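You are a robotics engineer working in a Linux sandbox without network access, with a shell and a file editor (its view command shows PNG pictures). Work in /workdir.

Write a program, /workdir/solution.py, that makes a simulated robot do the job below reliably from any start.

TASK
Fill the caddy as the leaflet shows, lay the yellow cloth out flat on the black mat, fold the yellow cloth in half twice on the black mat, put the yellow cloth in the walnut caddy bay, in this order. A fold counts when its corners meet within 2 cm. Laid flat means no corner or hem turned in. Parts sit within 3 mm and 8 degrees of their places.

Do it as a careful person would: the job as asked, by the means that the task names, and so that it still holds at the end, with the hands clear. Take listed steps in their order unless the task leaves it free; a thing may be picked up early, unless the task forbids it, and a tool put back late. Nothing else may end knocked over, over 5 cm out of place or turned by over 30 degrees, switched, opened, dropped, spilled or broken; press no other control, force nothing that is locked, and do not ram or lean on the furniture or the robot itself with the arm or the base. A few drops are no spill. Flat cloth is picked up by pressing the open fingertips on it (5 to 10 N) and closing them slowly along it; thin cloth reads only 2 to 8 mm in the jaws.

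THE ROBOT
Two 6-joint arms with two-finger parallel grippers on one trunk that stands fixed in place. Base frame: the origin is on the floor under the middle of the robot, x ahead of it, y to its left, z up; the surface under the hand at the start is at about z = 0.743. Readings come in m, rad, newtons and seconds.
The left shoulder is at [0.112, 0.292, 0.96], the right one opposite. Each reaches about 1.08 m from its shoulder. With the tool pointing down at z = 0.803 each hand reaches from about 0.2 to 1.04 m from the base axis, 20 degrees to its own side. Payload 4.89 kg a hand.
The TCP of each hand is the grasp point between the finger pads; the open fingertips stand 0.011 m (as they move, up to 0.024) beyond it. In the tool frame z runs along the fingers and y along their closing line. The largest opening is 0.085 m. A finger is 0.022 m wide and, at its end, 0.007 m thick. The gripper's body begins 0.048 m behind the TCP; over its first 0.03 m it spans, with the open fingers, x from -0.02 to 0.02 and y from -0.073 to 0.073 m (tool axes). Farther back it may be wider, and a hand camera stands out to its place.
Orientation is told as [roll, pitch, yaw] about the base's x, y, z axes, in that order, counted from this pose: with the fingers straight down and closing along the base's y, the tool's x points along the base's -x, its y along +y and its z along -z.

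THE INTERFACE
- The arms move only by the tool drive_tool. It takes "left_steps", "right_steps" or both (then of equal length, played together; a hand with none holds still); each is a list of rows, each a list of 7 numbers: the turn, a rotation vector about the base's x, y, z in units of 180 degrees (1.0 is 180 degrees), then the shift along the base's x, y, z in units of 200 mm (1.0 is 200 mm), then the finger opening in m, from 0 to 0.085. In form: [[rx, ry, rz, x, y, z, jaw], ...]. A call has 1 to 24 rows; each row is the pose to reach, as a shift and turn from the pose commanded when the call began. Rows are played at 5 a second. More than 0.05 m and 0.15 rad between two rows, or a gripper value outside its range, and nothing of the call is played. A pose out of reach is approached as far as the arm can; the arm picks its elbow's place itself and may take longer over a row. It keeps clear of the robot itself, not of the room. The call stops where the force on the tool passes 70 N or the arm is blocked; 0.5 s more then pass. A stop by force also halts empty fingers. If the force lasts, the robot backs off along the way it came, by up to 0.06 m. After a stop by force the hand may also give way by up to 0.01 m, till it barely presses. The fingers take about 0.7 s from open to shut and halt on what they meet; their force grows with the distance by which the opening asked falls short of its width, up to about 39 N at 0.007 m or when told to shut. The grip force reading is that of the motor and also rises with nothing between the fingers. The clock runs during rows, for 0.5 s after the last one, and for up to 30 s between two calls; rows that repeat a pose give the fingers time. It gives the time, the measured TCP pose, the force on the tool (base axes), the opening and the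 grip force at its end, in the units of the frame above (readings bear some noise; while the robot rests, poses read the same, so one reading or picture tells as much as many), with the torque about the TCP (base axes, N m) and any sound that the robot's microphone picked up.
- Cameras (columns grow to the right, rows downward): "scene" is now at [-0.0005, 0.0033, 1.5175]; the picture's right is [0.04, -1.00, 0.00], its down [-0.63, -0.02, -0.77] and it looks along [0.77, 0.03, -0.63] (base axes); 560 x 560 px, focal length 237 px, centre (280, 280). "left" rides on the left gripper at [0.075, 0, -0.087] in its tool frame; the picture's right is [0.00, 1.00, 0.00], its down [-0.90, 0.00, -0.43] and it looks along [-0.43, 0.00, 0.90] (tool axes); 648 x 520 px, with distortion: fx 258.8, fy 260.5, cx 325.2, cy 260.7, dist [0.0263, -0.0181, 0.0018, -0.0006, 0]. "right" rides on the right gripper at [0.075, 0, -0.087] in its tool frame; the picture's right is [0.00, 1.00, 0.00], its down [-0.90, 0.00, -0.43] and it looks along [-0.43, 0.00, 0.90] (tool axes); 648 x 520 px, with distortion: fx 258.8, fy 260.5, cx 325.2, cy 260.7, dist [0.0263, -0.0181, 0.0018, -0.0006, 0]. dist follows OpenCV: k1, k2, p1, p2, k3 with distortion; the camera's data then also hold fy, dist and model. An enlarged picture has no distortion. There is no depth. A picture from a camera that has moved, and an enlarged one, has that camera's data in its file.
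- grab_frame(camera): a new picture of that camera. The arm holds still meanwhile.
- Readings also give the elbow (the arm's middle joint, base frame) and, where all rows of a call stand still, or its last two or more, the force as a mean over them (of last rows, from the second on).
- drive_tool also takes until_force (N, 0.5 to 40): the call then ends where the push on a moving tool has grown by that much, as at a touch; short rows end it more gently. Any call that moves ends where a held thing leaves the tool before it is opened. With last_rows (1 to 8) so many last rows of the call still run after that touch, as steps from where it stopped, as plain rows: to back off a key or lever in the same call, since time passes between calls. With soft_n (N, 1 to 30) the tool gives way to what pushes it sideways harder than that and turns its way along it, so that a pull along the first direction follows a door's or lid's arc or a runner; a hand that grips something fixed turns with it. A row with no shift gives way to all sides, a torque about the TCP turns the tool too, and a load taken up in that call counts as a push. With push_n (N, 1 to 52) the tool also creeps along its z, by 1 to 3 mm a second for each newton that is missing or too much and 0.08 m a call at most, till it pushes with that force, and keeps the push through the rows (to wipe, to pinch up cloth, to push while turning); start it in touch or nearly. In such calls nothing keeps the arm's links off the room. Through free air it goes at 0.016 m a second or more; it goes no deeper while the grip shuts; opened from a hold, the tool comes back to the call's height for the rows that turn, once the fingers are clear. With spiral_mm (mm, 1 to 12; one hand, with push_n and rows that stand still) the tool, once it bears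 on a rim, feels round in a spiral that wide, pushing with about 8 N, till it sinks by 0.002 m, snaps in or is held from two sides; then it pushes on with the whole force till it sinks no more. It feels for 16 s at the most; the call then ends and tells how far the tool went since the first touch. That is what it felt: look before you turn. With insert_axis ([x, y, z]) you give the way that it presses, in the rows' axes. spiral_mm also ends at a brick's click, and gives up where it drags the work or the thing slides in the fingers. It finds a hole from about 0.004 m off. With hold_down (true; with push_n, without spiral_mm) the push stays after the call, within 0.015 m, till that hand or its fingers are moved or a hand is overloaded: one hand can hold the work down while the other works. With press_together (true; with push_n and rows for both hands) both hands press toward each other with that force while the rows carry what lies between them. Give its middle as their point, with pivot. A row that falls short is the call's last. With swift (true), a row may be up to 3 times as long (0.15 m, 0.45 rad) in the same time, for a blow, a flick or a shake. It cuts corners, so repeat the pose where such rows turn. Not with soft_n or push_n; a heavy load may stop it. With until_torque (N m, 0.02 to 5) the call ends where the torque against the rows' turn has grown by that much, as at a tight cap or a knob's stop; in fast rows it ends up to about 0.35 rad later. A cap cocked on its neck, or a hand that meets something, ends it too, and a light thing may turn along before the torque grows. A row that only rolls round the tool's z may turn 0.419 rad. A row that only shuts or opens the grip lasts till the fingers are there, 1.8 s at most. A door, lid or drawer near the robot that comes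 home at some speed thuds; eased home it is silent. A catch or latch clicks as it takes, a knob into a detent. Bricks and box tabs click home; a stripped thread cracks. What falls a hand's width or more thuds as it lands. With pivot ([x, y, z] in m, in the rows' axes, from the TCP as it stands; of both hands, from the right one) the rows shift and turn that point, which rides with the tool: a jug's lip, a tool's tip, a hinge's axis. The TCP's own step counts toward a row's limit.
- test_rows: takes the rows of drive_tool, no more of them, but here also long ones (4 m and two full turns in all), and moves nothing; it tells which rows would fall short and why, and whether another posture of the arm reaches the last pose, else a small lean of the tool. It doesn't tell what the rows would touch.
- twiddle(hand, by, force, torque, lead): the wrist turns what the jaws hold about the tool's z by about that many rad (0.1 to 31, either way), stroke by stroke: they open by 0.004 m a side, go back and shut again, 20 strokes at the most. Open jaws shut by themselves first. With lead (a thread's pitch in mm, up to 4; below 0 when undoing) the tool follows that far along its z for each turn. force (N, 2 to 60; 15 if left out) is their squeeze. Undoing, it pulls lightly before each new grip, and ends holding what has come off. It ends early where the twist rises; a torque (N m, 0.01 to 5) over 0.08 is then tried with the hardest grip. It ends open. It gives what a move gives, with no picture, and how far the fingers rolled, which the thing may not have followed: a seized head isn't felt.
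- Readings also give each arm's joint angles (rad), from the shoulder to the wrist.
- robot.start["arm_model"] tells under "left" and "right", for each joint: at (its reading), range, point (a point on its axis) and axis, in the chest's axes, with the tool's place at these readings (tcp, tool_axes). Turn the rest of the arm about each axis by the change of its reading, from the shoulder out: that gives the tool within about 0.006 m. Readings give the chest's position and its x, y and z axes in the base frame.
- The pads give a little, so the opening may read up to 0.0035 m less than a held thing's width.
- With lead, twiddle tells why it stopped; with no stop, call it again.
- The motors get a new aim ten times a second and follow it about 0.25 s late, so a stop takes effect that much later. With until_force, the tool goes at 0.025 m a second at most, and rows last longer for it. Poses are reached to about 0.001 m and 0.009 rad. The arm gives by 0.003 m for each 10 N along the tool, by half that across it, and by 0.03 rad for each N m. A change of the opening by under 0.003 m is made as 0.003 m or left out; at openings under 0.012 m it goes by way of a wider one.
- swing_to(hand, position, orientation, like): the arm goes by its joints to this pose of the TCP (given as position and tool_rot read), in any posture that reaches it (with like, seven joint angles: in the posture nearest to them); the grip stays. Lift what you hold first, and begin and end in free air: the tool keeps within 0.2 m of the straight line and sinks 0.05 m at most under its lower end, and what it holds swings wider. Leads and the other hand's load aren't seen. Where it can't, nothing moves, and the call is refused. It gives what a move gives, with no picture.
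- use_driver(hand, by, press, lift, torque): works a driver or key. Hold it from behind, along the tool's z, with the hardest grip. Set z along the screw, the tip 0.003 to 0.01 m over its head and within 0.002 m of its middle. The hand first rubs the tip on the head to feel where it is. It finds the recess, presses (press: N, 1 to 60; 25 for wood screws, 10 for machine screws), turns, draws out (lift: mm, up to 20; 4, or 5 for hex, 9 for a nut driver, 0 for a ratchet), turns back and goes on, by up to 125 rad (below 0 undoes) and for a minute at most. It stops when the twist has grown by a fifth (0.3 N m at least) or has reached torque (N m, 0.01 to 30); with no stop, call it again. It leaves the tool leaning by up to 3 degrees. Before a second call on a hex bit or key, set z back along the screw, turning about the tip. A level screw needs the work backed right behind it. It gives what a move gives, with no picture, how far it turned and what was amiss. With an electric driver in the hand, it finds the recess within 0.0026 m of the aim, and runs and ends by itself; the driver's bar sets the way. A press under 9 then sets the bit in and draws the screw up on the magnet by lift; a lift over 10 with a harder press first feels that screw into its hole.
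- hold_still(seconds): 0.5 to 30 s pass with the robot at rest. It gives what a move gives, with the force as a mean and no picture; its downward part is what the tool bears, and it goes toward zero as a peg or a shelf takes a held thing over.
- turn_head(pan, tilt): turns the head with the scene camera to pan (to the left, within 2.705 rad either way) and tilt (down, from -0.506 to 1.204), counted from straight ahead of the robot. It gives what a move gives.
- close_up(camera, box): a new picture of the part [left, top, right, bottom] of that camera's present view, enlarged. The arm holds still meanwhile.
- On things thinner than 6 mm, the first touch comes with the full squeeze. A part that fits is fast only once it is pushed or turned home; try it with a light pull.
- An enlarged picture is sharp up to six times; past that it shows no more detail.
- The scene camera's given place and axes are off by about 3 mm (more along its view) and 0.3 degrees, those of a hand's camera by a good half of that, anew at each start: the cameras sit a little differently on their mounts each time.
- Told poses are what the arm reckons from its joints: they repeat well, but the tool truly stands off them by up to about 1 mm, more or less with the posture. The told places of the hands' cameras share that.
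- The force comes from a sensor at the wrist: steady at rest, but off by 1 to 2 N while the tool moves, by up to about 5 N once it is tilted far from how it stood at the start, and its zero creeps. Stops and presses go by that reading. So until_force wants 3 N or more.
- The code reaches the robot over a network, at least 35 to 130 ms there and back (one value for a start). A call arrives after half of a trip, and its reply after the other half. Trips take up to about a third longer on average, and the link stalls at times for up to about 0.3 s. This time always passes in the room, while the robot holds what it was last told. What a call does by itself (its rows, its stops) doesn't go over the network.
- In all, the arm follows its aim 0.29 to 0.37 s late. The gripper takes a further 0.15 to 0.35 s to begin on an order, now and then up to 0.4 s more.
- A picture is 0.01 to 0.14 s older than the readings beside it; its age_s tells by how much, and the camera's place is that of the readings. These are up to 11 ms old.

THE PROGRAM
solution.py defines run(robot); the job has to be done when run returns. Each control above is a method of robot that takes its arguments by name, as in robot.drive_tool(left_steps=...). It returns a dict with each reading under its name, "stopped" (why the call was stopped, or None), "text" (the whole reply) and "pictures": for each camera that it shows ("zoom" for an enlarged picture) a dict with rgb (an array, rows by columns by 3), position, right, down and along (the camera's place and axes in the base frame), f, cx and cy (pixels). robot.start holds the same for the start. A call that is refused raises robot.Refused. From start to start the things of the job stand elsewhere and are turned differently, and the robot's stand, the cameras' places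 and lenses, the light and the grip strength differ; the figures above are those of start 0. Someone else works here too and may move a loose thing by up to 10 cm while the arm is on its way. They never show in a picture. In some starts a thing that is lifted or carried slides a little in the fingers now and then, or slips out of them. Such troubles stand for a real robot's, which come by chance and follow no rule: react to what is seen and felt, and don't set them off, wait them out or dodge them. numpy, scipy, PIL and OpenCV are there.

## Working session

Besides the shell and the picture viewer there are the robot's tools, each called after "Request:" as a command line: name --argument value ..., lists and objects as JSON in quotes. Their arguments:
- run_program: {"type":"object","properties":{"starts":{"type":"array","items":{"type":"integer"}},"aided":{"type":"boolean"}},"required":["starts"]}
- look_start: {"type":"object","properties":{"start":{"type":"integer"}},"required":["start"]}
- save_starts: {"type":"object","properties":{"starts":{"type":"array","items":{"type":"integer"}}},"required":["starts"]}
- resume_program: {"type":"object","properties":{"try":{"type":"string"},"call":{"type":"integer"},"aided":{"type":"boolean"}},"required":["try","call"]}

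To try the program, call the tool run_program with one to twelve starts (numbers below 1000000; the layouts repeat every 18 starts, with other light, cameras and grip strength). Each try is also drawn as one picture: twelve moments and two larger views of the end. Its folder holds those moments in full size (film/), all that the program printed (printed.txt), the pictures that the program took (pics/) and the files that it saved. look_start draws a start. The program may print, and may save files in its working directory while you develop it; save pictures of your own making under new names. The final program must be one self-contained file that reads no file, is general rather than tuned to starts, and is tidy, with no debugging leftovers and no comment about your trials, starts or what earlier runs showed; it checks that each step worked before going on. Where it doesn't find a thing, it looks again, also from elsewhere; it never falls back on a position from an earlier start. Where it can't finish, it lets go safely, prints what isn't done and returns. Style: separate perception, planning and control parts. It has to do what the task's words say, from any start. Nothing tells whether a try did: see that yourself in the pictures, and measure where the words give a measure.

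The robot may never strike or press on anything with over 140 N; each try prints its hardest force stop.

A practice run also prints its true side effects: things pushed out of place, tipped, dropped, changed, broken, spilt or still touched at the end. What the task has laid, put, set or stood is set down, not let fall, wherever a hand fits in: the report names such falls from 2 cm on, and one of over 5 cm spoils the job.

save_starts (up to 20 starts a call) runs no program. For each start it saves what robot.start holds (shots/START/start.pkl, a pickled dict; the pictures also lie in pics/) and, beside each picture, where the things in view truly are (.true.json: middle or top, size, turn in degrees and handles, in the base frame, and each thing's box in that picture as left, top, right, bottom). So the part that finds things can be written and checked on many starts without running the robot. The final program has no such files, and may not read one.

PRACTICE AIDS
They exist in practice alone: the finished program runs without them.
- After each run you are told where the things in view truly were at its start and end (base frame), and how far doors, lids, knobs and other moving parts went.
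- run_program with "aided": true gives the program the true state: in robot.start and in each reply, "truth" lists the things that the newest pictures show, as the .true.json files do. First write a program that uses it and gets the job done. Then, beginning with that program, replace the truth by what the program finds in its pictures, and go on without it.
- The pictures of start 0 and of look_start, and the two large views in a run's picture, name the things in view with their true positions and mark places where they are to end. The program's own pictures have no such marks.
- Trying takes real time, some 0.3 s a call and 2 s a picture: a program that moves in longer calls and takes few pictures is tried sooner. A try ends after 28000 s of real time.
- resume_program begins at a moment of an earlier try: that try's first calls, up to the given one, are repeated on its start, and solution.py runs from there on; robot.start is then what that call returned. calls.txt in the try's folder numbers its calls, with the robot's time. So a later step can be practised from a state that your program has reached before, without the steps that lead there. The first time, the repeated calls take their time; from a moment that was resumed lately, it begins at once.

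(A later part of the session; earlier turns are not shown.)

```bash
cd /workdir; ls; wc -l src/*.py; cat dev.py; cat solution.py
```

```text
__pycache__
cl0.py
cl1.py
colstat.py
dev.py
last.sh
lg.sh
lib0.py
mont.py
pics
runs
shots
solution.py
src
start0
t_cal.py
t_cal2.py
t_col.py
t_find.py
t_find2.py
t_hand.py
t_learn.py
t_p.py
t_plan.py
t_rng.py
t_sc.py
t_sv.py
t_tab.py
t_w.py
tab.py
vn.sh
vv.sh
  296 src/a_geometry.py
  105 src/b1_kit.py
  259 src/b2_see.py
  397 src/b3_parts.py
  223 src/b9_plan_parts.py
  118 src/c_control.py
  100 src/d_survey.py
  215 src/e_parts.py
 1713 total
"""dev harness: loads src/*.py into one namespace and wraps the robot with logging"""
import glob, time, pickle, os, sys, json
import numpy as np
from PIL import Image
for _f in sorted(glob.glob('/workdir/src/*.py')):
    exec(compile(open(_f).read(), _f, 'exec'), globals())
np.set_printoptions(precision=4, suppress=True, linewidth=200)
_LOG=None
def log(*a):
    global _LOG
    if _LOG is None: _LOG=open('log.txt','a')
    print(*a,file=_LOG,flush=True)
class Spy:
    def __init__(s,robot,start=None):
        s.r=robot; s.Refused=robot.Refused; s.start=robot.start; s.truth=robot.start.get('truth'); s.n=0; s.things={}
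        s.note(robot.start)
        if 'arm_model' not in s.start or len(s.start['pictures'])<3:
            st=dict(robot.hold_still(seconds=0.5)); st['arm_model']=pickle.load(open('/workdir/shots/0/start.pkl','rb'))['arm_model']
            st['pictures']={}
            for c in ('scene','left','right'):
                r=robot.grab_frame(camera=c); st['pictures'][c]=r['pictures'][c]; s.note(r)
            s.start=st
    def note(s,r):
        if r.get('truth'):
            s.truth=r['truth']
            for t in s.truth: s.things[t['name']]=t
    def __getattr__(s,name):
        def f(**kw):
            t=time.time(); r=getattr(s.r,name)(**kw); s.n+=1; s.note(r)
            m=f"#{s.n} {name} real {time.time()-t:.1f} t={r.get('time')}"
            m+=' '+str({k:v for k,v in kw.items() if 'steps' not in k})
            for h in ('left','right'):
                if h+'_steps' in kw or (name=='hold_still'):
                    m+=f" | {h} n={len(kw.get(h+'_steps',[]))} {r[h+'_position']} {r[h+'_tool_rot']} w={r[h+'_width']} g={r[h+'_grasp_force']} F={r[h+'_wrist_force']}"
            if r.get('stopped'): m+=' STOP '+r['stopped'][:90]
            extra=[k for k in r if k not in KNOWN and not k.startswith(('left','right','chest')) and 'times;' not in k]
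            if extra and name!='test_rows': m+=' EXTRA '+str({k:r[k] for k in extra})
            log(m); return r
        return f
KNOWN={'stopped','text','time','head pan, tilt','truth','pictures','taken'}
_N=[0]
def save(img,tag=''):
    img=np.ascontiguousarray(img).copy()
    if tag: cv2.putText(img,tag,(5,img.shape[0]-8),0,0.6,(0,255,255),1)
    Image.fromarray(img).save(f'v{_N[0]:03d}.png'); _N[0]+=1
def load_view(png):
    d=json.load(open(png[:-4]+'.json')); d['rgb']=np.array(Image.open(png).convert('RGB')); return View(d,os.path.basename(png)[4:-4])
def log_sightings(s,b): pickle.dump((s,b),open('sight.pkl','wb'))
def draw_pieces(v,pose,pieces,img=None,col=(255,0,0)):
    img=v.rgb.copy() if img is None else img
    for p in pieces:
        h=cv2.convexHull(np.clip(v.project(pose.to_base(p)),-4000,4000).astype(np.float32)); cv2.polylines(img,[np.round(h*8).astype(np.int32)],True,col,1,cv2.LINE_AA,3)
    return img
NAMES={'table oil bottle':OIL,'wood soap bottle':SOAP,'touch up pen':PEN,'cork block':CORK,'wax tin':TIN,'wax applicator':APPLICATOR,'filler stick':STICK,'pen holder':HOLDER}
SPY=[None]; _K=[0]
def nearest_true(kind,p):
    c=[t for t in (SPY[0].truth or []) if NAMES.get(t['name']) is kind]
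    return min(c,key=lambda t:dist(t['centre'],p)) if c else None
def vs_truth(th):
    t=nearest_true(th.kind,th.middle)
    if t is None: return 'no truth'
    return f"true-est {((t['centre']-th.middle)*1000).round(1)} tilt {t.get('tilt')} yaw {t.get('yaw')} (est {np.degrees(bearing(th.pose.axes[:,0])):.0f})"
def note(tag,**k):
    aided=SPY[0] is not None and SPY[0].truth is not None
    if 'views' in k:
        pickle.dump((k,SPY[0].truth),open(f'n{_K[0]:03d}_{tag}.pkl','wb'))
        v=k['views'][min(3,len(k['views'])-1)]; o=v.rgb.copy()
        for f in k.get('found',[]):
            draw_pieces(v,f.pose,pieces_of(f.kind),o); log('>>',_K[0],tag,f.kind.name,'up' if f.upright else 'LYING',f.middle,round(f.gain),round(f.quality,2),round(f.share,2),vs_truth(f) if aided else '')
        for q in v.project(k['leftover']) if 'leftover' in k else []: cv2.circle(o,tuple(int(x) for x in np.clip(q,-9,999)),0,(255,0,255),-1)
        Image.fromarray(o).save(f'n{_K[0]:03d}_{tag}.jpg'); _K[0]+=1
    elif 'rig' in k:
        rig=k.pop('rig'); part=k.pop('part'); h=k['hand']
        th=Thing(part.kind,rig.pose(h)@k.pop('held')) if 'held' in k else part
        if aided and tag!='picked':
            v=rig.zoom(h,th.points(),30); pickle.dump((v,th,rig.pose(h),rig.width(h),SPY[0].truth),open(f'n{_K[0]:03d}_{tag}.pkl','wb'))
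            Image.fromarray(draw_pieces(v,th.pose,pieces_of(th.kind))).save(f'n{_K[0]:03d}_{tag}.jpg'); _K[0]+=1
        g=k.pop('goal',None)
        log('>>',_K[0]-1,tag,part.kind.name,k,'w',rig.width(h),vs_truth(th) if aided and tag!='picked' else '', ('goal '+vs_truth(Thing(part.kind,g))) if g and aided else '')
    else: log('>>',tag,k)
def begin(robot):
    SPY[0]=Spy(robot); return Rig(SPY[0])
import sys,os
sys.path.insert(0,'/workdir')
from dev import *
def run(robot):
    rig=begin(robot)
    try:
        fill_caddy(rig,World(set_up(rig)))
    except Unfinished as e: print('UNFINISHED',e)
    step_aside(rig,*HANDS); rig.look('scene')
```

```bash
cd /workdir; cat src/a_geometry.py src/b1_kit.py src/b2_see.py
```

```text
import copy
import functools
import itertools
from dataclasses import dataclass, field, replace

import cv2
import numpy as np
from scipy import ndimage, optimize, spatial
from scipy.spatial.transform import Rotation

# =============================================================================
# Geometry: frames, cameras and the arms' reach
# =============================================================================

LEFT, RIGHT = "left", "right"
HANDS = (LEFT, RIGHT)
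OUTWARD = {LEFT: 1.0, RIGHT: -1.0}
UP = np.array([0.0, 0.0, 1.0])
FINGERS_DOWN = np.diag([-1.0, 1.0, -1.0])
MAX_JAW = 0.085


def unit(v):
    v = np.asarray(v, float)
    return v / max(np.linalg.norm(v), 1e-12)


def dist(a, b):
    return float(np.linalg.norm(np.asarray(a, float) - np.asarray(b, float)))


def heading(angle):
    return np.array([np.cos(angle), np.sin(angle)])


def bearing(v):
    return float(np.arctan2(v[1], v[0]))


def across(v):
    """The plane vector v turned left by a right angle."""
    return np.array([-v[1], v[0]])


def wrap(angle, period=2 * np.pi):
    return (angle + period / 2) % period - period / 2


def at_height(xy, z):
    return np.array([xy[0], xy[1], z], float)


def turn(rotvec):
    return cv2.Rodrigues(np.array(rotvec, float))[0]


def turn_z(angle):
    c, s = np.cos(angle), np.sin(angle)
    return np.array([[c, -s, 0.0], [s, c, 0.0], [0.0, 0.0, 1.0]])


def turn_between(a, b):
    """The shortest rotation that takes direction a to direction b."""
    axis = np.cross(a, b)
    return turn(unit(axis) * np.arctan2(np.linalg.norm(axis), np.dot(a, b)))


def tool_axes(yaw=0.0, lean=(0.0, 0.0)):
    """Tool axes: fingers down and turned by yaw, then pointed toward the plane vector lean by its length (rad)."""
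    return turn([lean[1], -lean[0], 0.0]) @ turn_z(yaw) @ FINGERS_DOWN


def yaw_and_lean(axes):
    lean = unit(axes[:2, 2]) * np.arctan2(np.hypot(*axes[:2, 2]), -axes[2, 2])
    upright = turn([-lean[1], lean[0], 0.0]) @ axes @ FINGERS_DOWN
    return bearing(upright[:, 0]), lean


@dataclass
class Pose:
    """A place and three axes (columns) in the base frame."""
    p: np.ndarray
    axes: np.ndarray

    def __matmul__(self, other):
        return Pose(self.p + self.axes @ other.p, self.axes @ other.axes)

    def inverse(self):
        return Pose(-self.axes.T @ self.p, self.axes.T)

    def shifted(self, shift):
        return Pose(self.p + shift, self.axes)

    def raised(self, height):
        return self.shifted(height * UP)

    def at_z(self, z):
        return Pose(at_height(self.p, z), self.axes)

    def to_base(self, points):
        return np.asarray(points) @ self.axes.T + self.p

    def to_local(self, points):
        return (np.asarray(points) - self.p) @ self.axes


def fingertip_reach(jaw):
    """How far the fingertips stand beyond the TCP at this opening."""
    return 0.024 - 0.057 + np.sqrt(0.057 ** 2 - (jaw / 2 - 0.006) ** 2)


class View:
    """A picture together with its camera."""

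    def __init__(self, picture, camera):
        self.camera = camera
        self.gain = np.ones(3)
        self.hidden = None
        self.rgb = np.ascontiguousarray(picture["rgb"])
        axes = np.column_stack([picture[name] for name in ("right", "down", "along")])
        u, _, vt = np.linalg.svd(axes)
        self.pose = Pose(np.array(picture["position"], float), u @ vt)
        self.focal = np.array([picture["f"], picture.get("fy", picture["f"])], float)
        self.centre = np.array([picture["cx"], picture["cy"]], float) - 0.5
        self.lens = np.array(picture.get("dist", np.zeros(5)), float)
        self.size = np.array(self.rgb.shape[1::-1])

    def _distort(self, xy):
        if not self.lens.any():
            return xy
        k1, k2, p1, p2, k3 = self.lens
        x, y = xy[..., 0], xy[..., 1]
        r2 = x * x + y * y
        capped = np.minimum(r2, 3.2)
        radial = 1 + capped * (k1 + capped * (k2 + capped * k3))
        return np.stack([x * radial + 2 * p1 * x * y + p2 * (capped + 2 * x * x),
                         y * radial + p1 * (capped + 2 * y * y) + 2 * p2 * x * y], -1)

    def project(self, points):
        local = self.pose.to_local(points)
        return self._distort(local[..., :2] / np.maximum(local[..., 2:], 1e-3)) * self.focal + self.centre

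    def rays(self, pixels):
        target = (np.asarray(pixels, float) - self.centre) / self.focal
        xy = target
        for _ in range(6 if self.lens.any() else 0):
            xy = xy + target - self._distort(xy)
        return np.concatenate([xy, np.ones_like(xy[..., :1])], -1) @ self.pose.axes.T

    def on_plane(self, pixels, z):
        rays = self.rays(pixels)
        return self.pose.p + rays * (z - self.pose.p[2]) / np.minimum(rays[..., 2:], -1e-6)

    def corrected(self, errors):
        """The same picture, with its camera moved by the mounting error given for it."""
        view = copy.copy(self)
        if self.camera in errors:
            view.pose = self.pose @ errors[self.camera]
        return view

    def hiding(self, mask):
        """The same view, with these pixels hidden too."""
        view = copy.copy(self)
        view.hidden = mask if self.hidden is None else self.hidden | mask
        return view

    def shades(self):
        return np.log(self.rgb.astype(np.float32) + 25)

    def shows(self, pixels, margin=0):
        """Which pixels lie inside the picture and are not hidden."""
        inside = np.all((pixels >= margin) & (pixels <= self.size - 1 - margin), -1)
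        return inside if self.hidden is None else inside & (sample(self.hidden, pixels) == 0)


def sample(image, pixels):
    """Bilinear samples of an image at (column, row) places; zero outside it."""
    pixels = np.asarray(pixels, np.float32)
    flat = pixels.reshape(-1, 2)
    padded = np.concatenate([flat, np.zeros((1024 - len(flat) % 1024, 2), np.float32)]).reshape(-1, 1024, 2)
    values = cv2.remap(image, padded, None, cv2.INTER_LINEAR)
    return values.reshape(-1, *image.shape[2:])[:len(flat)].reshape(*pixels.shape[:-1], *image.shape[2:])


class Grid:
    """A level map of the table: rows run along x, columns along y."""

    def __init__(self, low, high, step):
        self.low, self.step = np.array(low[:2], float), step
        self.shape = tuple(int(n) for n in np.ceil((np.array(high[:2]) - self.low) / step))

    @classmethod
    def around(cls, centre, half, step):
        return cls(np.asarray(centre[:2]) - half, np.asarray(centre[:2]) + half, step)

    def points(self, z):
        rows, columns = np.indices(self.shape)
        return np.stack([self.low[0] + rows * self.step, self.low[1] + columns * self.step, np.full(self.shape, z)], -1)

    def to_xy(self, pixels):
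        return np.asarray(pixels, float)[..., ::-1] * self.step + self.low

    def to_pixels(self, xy):
        return ((np.asarray(xy, float)[..., :2] - self.low) / self.step)[..., ::-1]

    def rectify(self, view, image, z):
        return sample(image, view.project(self.points(z)))


class ArmModel:
    """Closed-form reach of one arm, with the lengths taken from the robot's own arm model."""

    def __init__(self, model, chest):
        points = np.array(model["point"]) + chest
        tcp = np.array(model["tcp"]) + chest
        normal = unit(model["axis"][1])

        def in_plane(v):
            return float(np.linalg.norm(v - normal * (v @ normal)))

        self.base = points[0]
        self.upper, self.fore = in_plane(points[3] - points[1]), in_plane(points[4] - points[3])
        self.offset = float((tcp - self.base) @ normal)
        tool_z = np.array(model["tool_axes"])[2]
        self.hand = float((tcp - points[5]) @ tool_z)
        self.wrist = in_plane(tcp - self.hand * tool_z - points[5])
        self.roll_limit = model["range"][6][1] - 0.05

    def azimuth(self, point):
        reach = point[:2] - self.base[:2]
        return bearing(reach) - np.arcsin(np.clip(self.offset / np.linalg.norm(reach), -1, 1))

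    def posture(self, pose):
        """The reach to spare (negative where the pose can't be taken) and the wrist's two joint centres."""
        centre = pose.p - self.hand * pose.axes[:, 2]
        azimuth = self.azimuth(centre)
        radial, normal = at_height(heading(azimuth), 0), at_height(heading(azimuth + np.pi / 2), 0)
        link = np.cross(pose.axes[:, 2], normal)
        if np.linalg.norm(link) < 0.3:
            return -1.0, centre, centre
        link = unit(link)
        first = centre - self.wrist * link
        span = np.hypot((first - self.base) @ radial, first[2] - self.base[2])
        roll = np.arccos(np.clip(-pose.axes[:, 0] @ link, -1, 1))
        spare = min(self.upper + self.fore - 0.003 - span, span - 0.16)
        return (spare if roll < self.roll_limit else -1.0), centre, first - self.offset * normal

    def spare(self, pose):
        return self.posture(pose)[0]

    def reaches(self, *poses):
        return all(self.spare(pose) > 0 for pose in poses)

    def leaning(self, point, yaw, lean=(0.0, 0.0), spare=0.01):
        """The pose at this point, leaning away from the shoulder no more than the reach asks."""
        outward = heading(self.azimuth(point))
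        poses = [Pose(np.array(point, float), tool_axes(yaw, lean + outward * extra)) for extra in np.arange(0, 1.45, 0.05)]
        return next((pose for pose in poses if self.spare(pose) > spare), max(poses, key=self.spare))

    def angles(self, pose):
        """Yaw and lean of a pose, with the yaw counted the way round that the wrist can go."""
        yaw, lean = yaw_and_lean(pose.axes)
        ahead = self.azimuth(pose.p)
        return np.array([ahead + wrap(yaw - ahead), *lean])

    def between(self, start, goal, count):
        """So many even steps from one pose to another."""
        first, last = self.angles(start), self.angles(goal)
        shares = np.arange(1, count + 1) / count
        return [Pose(start.p + share * (goal.p - start.p), tool_axes(yaw, lean))
                for share, (yaw, *lean) in zip(shares, first + shares[:, None] * (last - first))]


def slab(x, stations):
    """Corners of a convex piece that spans +-x, from (z, y from, y to) stations."""
    return np.array([[sx * x, y, z] for z, *ys in stations for y in ys for sx in (-1, 1)])


def finger_pieces(jaw):
    """The fingers, their links and the palm as convex pieces in the tool frame."""
    tip, half = fingertip_reach(jaw), jaw / 2
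    finger = [slab(0.011, [(tip, half, half + 0.007), (tip - 0.02, half, half + 0.009)]),
              slab(0.011, [(tip - 0.02, half, half + 0.009), (tip - 0.038, half, half + 0.014)]),
              slab(0.0195, [(tip - 0.039, half + 0.002, half + 0.015), (tip - 0.055, half - 0.004, half + 0.031),
                            (-0.078, 0.006, 0.060 + 0.3 * half), (-0.095, 0.006, 0.045)])]
    palm = [slab(0.02, [(-0.048, -0.02, 0.02), (-0.09, -0.045, 0.045)])]
    return finger + [piece * (1, -1, 1) for piece in finger] + palm


def hand_pieces(jaw):
    """The whole hand with its camera as convex pieces in the tool frame."""
    ring = np.array([[*heading(a) * 0.043, z] for a in np.arange(8) * np.pi / 4 for z in (-0.072, -0.2)])
    camera = slab(0.021, [(-0.08, -0.018, 0.018), (-0.125, -0.018, 0.018)]) + (0.083, 0, 0)
    plug = slab(0.012, [(-0.095, -0.018, 0.018), (-0.15, -0.018, 0.018)]) - (0.05, 0, 0)
    return finger_pieces(jaw) + [ring, camera, plug]


# =============================================================================
# What the things of the job look like, and where the leaflet puts the parts
# =============================================================================

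TABLE_Z = 0.740
MAT_Z = 0.743
MAT_SIDE = 0.37
CADDY_Z = 0.774
CADDY_SIZE = (0.324, 0.220)
HOLE_DEPTH = 0.016
BAY_Z = 0.746
BAY_CENTRE = (-0.056, 0.0)
BAY_SIZE = (0.196, 0.204)
LEAFLET_SIZE = (0.193, 0.42, 0.265)
PEN_SOCKET = (0.066, 0.0, 0.008)
CLOTH_SIDE = 0.30

# Colours are mixtures of (share, mean, spread) in redness, blueness and log brightness against the table nearby.
MAT_DARKER = 0.5
GROUND = {
    "table": [(0.75, (0.0, 0.0, 0.0), (0.025, 0.02, 0.12)), (0.25, (0.05, -0.02, -0.25), (0.08, 0.04, 0.4))],
    "mat": [(0.8, (0.0, 0.0, -0.5), (0.016, 0.016, 0.11)), (0.2, (0.0, 0.0, -0.9), (0.03, 0.03, 0.45))],
}
PAINTS = {
    "amber": [(0.7, (0.45, -0.82, -0.44), (0.06, 0.2, 0.35)), (0.3, (0.22, -0.36, -0.4), (0.1, 0.13, 0.4))],
    "beech": [(1.0, (0.19, -0.32, 0.17), (0.04, 0.05, 0.25))],
    "black": [(0.8, (-0.03, 0.0, -0.8), (0.04, 0.04, 0.4)), (0.2, (-0.02, 0.01, 0.3), (0.04, 0.04, 0.45))],
    "blue": [(1.0, (-0.31, 0.44, -0.33), (0.11, 0.14, 0.35))],
    "cork": [(1.0, (0.25, -0.43, -0.07), (0.04, 0.06, 0.32))],
    "felt": [(1.0, (-0.05, -0.06, -0.4), (0.06, 0.05, 0.25))],
    "green": [(1.0, (-0.47, -0.28, 0.08), (0.11, 0.07, 0.28))],
    "lid": [(0.4, (-0.08, -0.24, 0.05), (0.09, 0.11, 0.25)), (0.4, (-0.37, -0.22, -0.25), (0.08, 0.05, 0.22)),
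            (0.2, (-0.05, -0.01, 0.62), (0.05, 0.06, 0.3))],
    "mint": [(1.0, (-0.13, -0.12, 0.12), (0.04, 0.04, 0.3))],
    "olive": [(0.7, (-0.1, -0.45, -0.45), (0.06, 0.07, 0.27)), (0.3, (-0.16, -0.24, -0.43), (0.06, 0.08, 0.25))],
    "pine": [(1.0, (0.09, -0.26, 0.43), (0.04, 0.04, 0.25))],
    "umber": [(0.6, (0.15, -0.18, -1.1), (0.06, 0.05, 0.35)), (0.4, (0.03, -0.07, -0.5), (0.07, 0.04, 0.4))],
    "white": [(0.55, (-0.03, -0.06, 0.3), (0.04, 0.04, 0.3)), (0.45, (0.04, -0.15, 0.25), (0.04, 0.04, 0.3))],
    "cloth": [(0.7, (0.19, -0.95, 0.4), (0.04, 0.07, 0.25)), (0.3, (0.18, -0.78, 0.0), (0.06, 0.17, 0.55))],
    "walnut": [(1.0, (0.2, -0.22, -0.25), (0.035, 0.04, 0.3))],
}


@dataclass(frozen=True)
class Kind:
    """A kind of thing that stands on the origin of its frame.

    profile: from the foot up, (height, size of the section there, paint of the band below), in mm; a round section
    has one size and a square one two. hold: the height at which it is gripped, and bite: how far the fingertips
    reach beyond that point.
    """
    name: str
    profile: tuple
    top: str
    hold: float = 0.0
    bite: float = 0.0

    @property
    def height(self):
        return self.profile[-1][0] / 1000

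    @property
    def is_round(self):
        return len(self.profile[0][1]) == 1

    def size_at(self, height):
        heights, sizes = [row[0] for row in self.profile], np.array([row[1] for row in self.profile])
        return np.array([np.interp(height * 1000, heights, column) for column in sizes.T]) / 1000


OIL = Kind("oil bottle", ((0, (34,), "amber"), (23.5, (34,), "amber"), (56, (34,), "white"), (62, (34,), "amber"),
                          (73, (18.5,), "amber"), (88, (18.5,), "black")), "black", 0.045, 0.015)
SOAP = Kind("soap bottle", ((0, (28,), "white"), (23, (28,), "white"), (48, (28,), "mint"), (54, (28,), "white"),
                            (66, (18,), "white"), (80, (18.4,), "green")), "green", 0.038, 0.015)
PEN = Kind("pen", ((0, (13,), "white"), (58, (13,), "white"), (58.1, (14,), "blue"), (88, (14,), "blue")), "blue", 0.070, 0.014)
CORK = Kind("cork block", ((0, (22, 50), "cork"), (46, (22, 50), "cork")), "cork", 0.033, 0.013)
TIN = Kind("wax tin", ((0, (44.5,), "olive"), (26, (44.5,), "olive"), (26.1, (45.6,), "olive"), (36, (45.6,), "olive")),
           "lid", 0.029, 0.010)
APPLICATOR = Kind("applicator", ((0, (35,), "felt"), (14, (35,), "felt"), (21, (35,), "beech"), (28, (20,), "beech"),
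                                 (41, (25.4,), "beech"), (50, (21,), "beech")), "beech", 0.040, 0.012)
STICK = Kind("filler stick", ((0, (13, 13), "umber"), (52, (13, 13), "umber")), "umber", 0.038, 0.014)
HOLDER = Kind("pen holder", ((0, (170, 44), "pine"), (24, (170, 44), "pine")), "pine")


@dataclass(frozen=True)
class Hole:
    """A hole in the caddy's own frame (x toward its back), and the kind of part that belongs in it."""
    kind: Kind
    centre: tuple
    size: tuple


HOLES = (  # in the order of the leaflet's steps
    Hole(OIL, (0.1281, 0.0764), (0.035,)),
    Hole(SOAP, (0.1300, 0.0202), (0.029,)),
    Hole(CORK, (0.1340, -0.0763), (0.023, 0.051)),
    Hole(PEN, (0.1340, -0.0280), (0.014,)),
    Hole(APPLICATOR, (0.0779, 0.0202), (0.036,)),
    Hole(TIN, (0.0779, 0.0775), (0.0455,)),
    Hole(STICK, (0.0739, -0.0241), (0.014, 0.014)),
    Hole(STICK, (0.0739, -0.0571), (0.014, 0.014)),
    Hole(STICK, (0.0739, -0.0901), (0.014, 0.014)),
)


# =============================================================================
# Perception: colours, edges and the fixed things on the table
# =============================================================================

def ramp(value, low, high):
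    return np.clip((value - low) / (high - low), 0.0, 1.0)


def colours(view):
    """Redness and blueness (log ratios to green) and brightness of the white-balanced picture."""
    rgb = cv2.GaussianBlur(view.rgb.astype(np.float32), (0, 0), 0.8) * view.gain.astype(np.float32)
    logs = np.log(rgb + 4.0)
    return logs[..., 0] - logs[..., 1], logs[..., 2] - logs[..., 1], rgb[..., 1]


def table_colour(view):
    """How far each pixel looks like the table's teal top, from 0 to 1."""
    red, blue, _ = colours(view)
    return ramp(-red, 0.05, 0.13) * ramp(blue, -0.2, -0.1) * ramp(-blue, -0.3, -0.18)


def grey_gain(rgb):
    """The gains that make the middle one of these colours grey."""
    logs = np.log(rgb.reshape(-1, 3).astype(float) + 2.0)
    return np.exp(-np.median(logs - logs[:, 1:2], axis=0))


def level_pose(x, y, yaw, z=0.0):
    return Pose(np.array([x, y, z], float), turn_z(yaw))


def corners_of(centre, size, z):
    signs = np.array([[-1, -1], [1, -1], [1, 1], [-1, 1]])
    return np.column_stack([np.asarray(centre) + signs * np.asarray(size) / 2, np.full(4, z)])


def rim(centre, size, z, spacing, margin=0.002):
    """Points along a level circle or rectangle, and their outward normals."""
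    if len(size) == 1:
        angles = np.linspace(0, 2 * np.pi, max(12, int(np.pi * size[0] / spacing)), endpoint=False)
        normals = np.column_stack([np.cos(angles), np.sin(angles), 0 * angles])
        return at_height(centre, z) + normals * size[0] / 2, normals
    points, normals = [], []
    corners = corners_of(centre, size, z)
    for a, b in zip(corners, np.roll(corners, -1, 0)):
        along = unit(b - a)
        for step in np.linspace(margin, dist(a, b) - margin, max(3, int(dist(a, b) / spacing))):
            points.append(a + along * step)
            normals.append(np.cross(along, UP))
    return np.array(points), np.array(normals)


def picture_normals(view, points, normals):
    """Pixels of level outline points, the outline's outward direction there, and pixels per metre across it."""
    pixels = view.project(points)
    tangent = view.project(points + 1e-3 * np.cross(UP, normals)) - pixels
    outward = view.project(points + 1e-3 * normals) - pixels
    direction = np.column_stack([tangent[:, 1], -tangent[:, 0]]) / np.linalg.norm(tangent, axis=1, keepdims=True)
    scale = np.sum(direction * outward, axis=1)
    return pixels, direction * np.sign(scale)[:, None], np.abs(scale) * 1e3


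def steepest_step(image, pixels, directions, reach, rising=False):
    """Offsets (px) to the steepest step of the image along each direction, and how steep it is."""
    longest = float(np.max(reach))
    offsets = np.arange(-longest - 3, longest + 3.01, 0.5)
    sideways = np.column_stack([-directions[:, 1], directions[:, 0]])
    line = pixels[:, None] + offsets[:, None] * directions[:, None]
    profile = sum(sample(image, line + k * sideways[:, None]) for k in (-1.5, 0.0, 1.5)) / 3
    slope = ndimage.gaussian_filter1d(profile.reshape(*line.shape[:2], -1), 2.0, axis=1, order=1) * 2
    slope = slope.mean(-1) if rising else np.sqrt((slope ** 2).mean(-1))
    allowed = np.abs(offsets) <= np.broadcast_to(reach, len(pixels))[:, None]
    best = np.argmax(np.where(allowed, slope, -np.inf), axis=1)
    before, peak, after = (slope[np.arange(len(best)), best + k] for k in (-1, 0, 1))
    is_peak = (peak >= before) & (peak >= after)
    nudge = 0.25 * (after - before) / np.maximum(2 * peak - before - after, 1e-6)
    return offsets[best] + np.where(is_peak, nudge, 0.0), np.where(is_peak, peak, 0.0)


def best_match(grid, layers, yaws):
    """The level pose that best fits a template: layers of (map, [(centre, size, weight), ...]) rectangles."""
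    best = (-np.inf, None)
    half = int(0.3 / grid.step)
    local = Grid((-half * grid.step,) * 2, ((half + 0.5) * grid.step,) * 2, grid.step).points(0.0)
    for yaw in yaws:
        xy = (local @ turn_z(yaw))[..., :2]
        score = 0.0
        for image, boxes in layers:
            masks = [(np.all(np.abs(xy - centre) <= np.array(size) / 2, -1), weight) for centre, size, weight in boxes]
            kernel = sum(mask * weight / mask.sum() for mask, weight in masks)
            score = score + cv2.filter2D(image, -1, kernel.astype(np.float32), borderType=cv2.BORDER_CONSTANT)
        row, column = np.unravel_index(np.argmax(score), score.shape)
        if score[row, column] > best[0]:
            best = (score[row, column], level_pose(*grid.to_xy((column, row)), yaw))
    return best


def border_boxes(size, width, weight):
    """Template rectangles that frame a rectangle from outside (width > 0) or inside (width < 0)."""
    x, y = size
    return [((s * (x + width) / 2, 0), (abs(width), y), weight / 4) for s in (-1, 1)] + \
           [((0, s * (y + width) / 2), (x, abs(width)), weight / 4) for s in (-1, 1)]


def find_mat(view):
    """The black mat: a square that is not teal, framed by teal."""
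    grid = Grid((0.1, -0.8), (1.4, 0.8), 0.005)
    teal = grid.rectify(view, table_colour(view), MAT_Z)
    red, blue, _ = colours(view)
    grey = grid.rectify(view, 1 - ramp(np.hypot(red, blue), 0.1, 0.2), MAT_Z)
    size = (MAT_SIDE, MAT_SIDE)
    score, pose = best_match(grid, [(teal, border_boxes(size, 0.02, 1.0) + border_boxes(size, -0.02, -1.0)),
                                    (grey, [((0, 0), size, 0.5)])], np.radians(np.arange(-44, 45, 2)))
    return pose if score > 0.8 else None


def find_caddy(view):
    """The walnut caddy: a brown rectangle with dark holes at one end."""
    grid = Grid((0.1, -0.9), (1.4, 0.8), 0.004)
    red, blue, bright = colours(view)
    brown = ramp(red, 0.05, 0.13) * ramp(blue, -0.55, -0.4)
    shade = np.log(cv2.GaussianBlur(bright, (0, 0), view.focal[0] * 0.015) + 4) - np.log(bright + 4)
    holes = [(hole.centre, np.resize(hole.size, 2) * 0.8, 1 / len(HOLES)) for hole in HOLES]
    frame = border_boxes(CADDY_SIZE, 0.02, -0.5) + border_boxes(CADDY_SIZE, -0.02, 0.5) + [((0, 0), CADDY_SIZE, 0.5)]
    layers = [(grid.rectify(view, brown, CADDY_Z), frame), (grid.rectify(view, np.clip(shade, -0.5, 0.5), CADDY_Z), holes)]
    _, coarse = best_match(grid, layers, np.radians(np.arange(-180, 180, 10)))
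    score, pose = best_match(grid, layers, bearing(coarse.axes[:, 0]) + np.radians(np.arange(-8, 8.1, 1)))
    return pose if score > 0.65 else None


def find_leaflet(view, mat):
    """The leaflet's stand, by the line where its sheet meets the table behind the mat."""
    grid = Grid(mat.p[:2] + (0.1, -0.55), mat.p[:2] + (0.6, 0.45), 0.004)
    teal = grid.rectify(view, table_colour(view), TABLE_Z)
    front, width = -LEAFLET_SIZE[0] / 2, LEAFLET_SIZE[1]
    boxes = [((front - 0.012, 0), (0.02, width), 1.0), ((front + 0.02, 0), (0.035, width), -1.0),
             ((front + 0.012, width / 2 + 0.03), (0.02, 0.04), 0.2), ((front + 0.012, -width / 2 - 0.03), (0.02, 0.04), 0.2)]
    score, pose = best_match(grid, [(teal, boxes)], np.radians(np.arange(-30, 31, 2)))
    return pose if score > 0.7 else None


def mat_outline(mat, eye):
    """The mat's outline as seen from eye: its lower edge on the sides that face the eye."""
    points, normals = rim((0, 0), (MAT_SIDE, MAT_SIDE), MAT_Z, 0.008, margin=0.025)
    facing = np.sum((mat.to_local(eye) - points) * normals, axis=1) > 0
    points[facing, 2] = TABLE_Z
    return points, normals


def caddy_outline(holes):
    """The rims of the bay and of these holes."""
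    rims = [rim(BAY_CENTRE, BAY_SIZE, CADDY_Z, 0.012, margin=0.01)]
    rims += [rim(hole.centre, hole.size, CADDY_Z, 0.003) for hole in holes]
    return np.concatenate([r[0] for r in rims]), np.concatenate([r[1] for r in rims])


def nudge(values):
    """The small change of pose given by three shifts and a rotation vector."""
    return Pose(np.array(values[:3], float), turn(values[3:6]))


def slid(pose, values):
    """The pose shifted in x and y and turned about the vertical."""
    return Pose(pose.p + (values[0], values[1], 0.0), turn_z(values[2]) @ pose.axes)


def best_slide(outlines, reach=0.03, step=0.0015):
    """The level shift that lays these (view, points, outward normals) outlines best on dark-to-light edges."""
    shifts = Grid.around((0, 0), reach, step).points(0.0).reshape(-1, 1, 3)
    score = 0.0
    for view, points, normals in outlines:
        logs = np.log(cv2.GaussianBlur(view.rgb.mean(2, dtype=np.float32), (0, 0), 1.0) + 8.0)
        inner, outer = (view.project(points + shifts + side * step * normals) for side in (-1, 1))
        rise = np.clip(sample(logs, outer) - sample(logs, inner), -0.3, 0.3)
        score = score + np.mean(rise * view.shows(inner, 2) * view.shows(outer, 2), axis=1)
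    return shifts[np.argmax(score), 0]


def first_fit(sightings, things):
    """Rough poses of the things as the hands' cameras see them, and the turn of the scene camera that agrees."""
    def outlines(poses, cameras, names):
        return [(view, poses[name].to_base(points), normals @ poses[name].axes.T)
                for view, name, points, normals in sightings if view.camera in cameras and name in names]

    things = {name: pose.shifted(best_slide(outlines(things, HANDS, [name]))) for name, pose in things.items()}
    scene = outlines(things, ["scene"], things)
    camera, middle = scene[0][0].pose, scene[0][1].mean(0)
    swing = turn_between(unit(camera.to_local(middle + best_slide(scene))), unit(camera.to_local(middle)))
    return things, {"scene": [0, 0, 0, *Rotation.from_matrix(swing).as_rotvec()], LEFT: [0] * 6, RIGHT: [0] * 6}


def adjust(sightings, things, cameras, reaches=(0.005, 0.003, 0.0015, 0.0015)):
    """Fits the level poses of things, and the mounting errors of cameras, to the edges in the pictures.

    sightings: (view, name of a thing, outline points, their normals); cameras: a first guess of each one's error.
    Returns the things' poses, the cameras' errors, and for each sighting the share of its points that lie on an edge.
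    """
    names = list(things)
    spread = np.concatenate([[0.02, 0.02, 0.1]] * len(names)
                            + [[0.003, 0.003, 0.005] + [0.005] * 3 if c == "scene" else [0.0015] * 3 + [0.003] * 3
                               for c in cameras])

    def unpack(x):
        x = x * spread
        poses = {name: slid(things[name], x[3 * i:3 * i + 3]) for i, name in enumerate(names)}
        return poses, {c: nudge(x[3 * len(names) + 6 * i:][:6]) for i, c in enumerate(cameras)}

    def misses(x, edges):
        poses, errors = unpack(x)
        return [np.sum((view.corrected(errors).project(poses[name].to_base(points)) - found) * directions, axis=1) / scale
                for view, name, points, found, directions, scale, _ in edges]

    x = np.concatenate([np.zeros(3 * len(names)), *cameras.values()]) / spread
    for reach in reaches:
        poses, errors = unpack(x)
        edges = []
        for view, name, points, normals in sightings:
            pixels, directions, scale = picture_normals(view.corrected(errors), poses[name].to_base(points),
                                                        normals @ poses[name].axes.T)
            seen = view.shows(pixels, margin=8)
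            offsets, steep = steepest_step(view.rgb.mean(2, dtype=np.float32), pixels, directions,
                                           np.clip(reach * scale, 2.0, 40.0), rising=True)
            good = seen & (steep > 1.0)
            edges.append((view, name, points[good], (pixels + offsets[:, None] * directions)[good],
                          directions[good], scale[good], seen.sum()))
        noise = max(reach / 6, 0.0003)

        def residuals(x):
            scaled = np.concatenate(misses(x, edges)) / noise
            return np.concatenate([np.sign(scaled) * np.sqrt(np.log1p(scaled ** 2)), x])

        x = optimize.least_squares(residuals, x, max_nfev=25).x
    shares = [np.sum(np.abs(miss) < 0.001) / max(edge[-1], 1) for miss, edge in zip(misses(x, edges), edges)]
    return (*unpack(x), shares)


def refind_caddy(view, caddy, holes):
    """The caddy by the rims of its bay and of these empty holes; None where they aren't seen near their places."""
    points, normals = caddy_outline(holes)
    shift = best_slide([(view, caddy.to_base(points), normals @ caddy.axes.T)], reach=0.0075, step=0.001)
    poses, _, shares = adjust([(view, "caddy", points, normals)], {"caddy": caddy.shifted(shift)}, {}, (0.003, 0.0015, 0.001))
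    return poses["caddy"] if shares[0] > 0.5 else None


def silhouette(view, pose, pieces, grow=0):
    """The picture mask of convex pieces at a pose."""
    mask = np.zeros(view.rgb.shape[:2], np.uint8)
    for piece in pieces:
        hull = cv2.convexHull(np.clip(view.project(pose.to_base(piece)), -4000, 4000).astype(np.float32))
        cv2.fillConvexPoly(mask, np.round(hull * 8).astype(np.int32), 1, shift=3)
    return cv2.dilate(mask, np.ones((2 * grow + 1,) * 2, np.uint8)) if grow else mask


def own_hand_mask(view, tool, jaw):
    """Where a hand's camera sees that hand."""
    base = slab(0.041, [(-0.066, -0.045, 0.045), (-0.095, -0.06, 0.06)])
    return silhouette(view, tool, finger_pieces(jaw) + [base], grow=int(0.025 * view.focal[0]))
```

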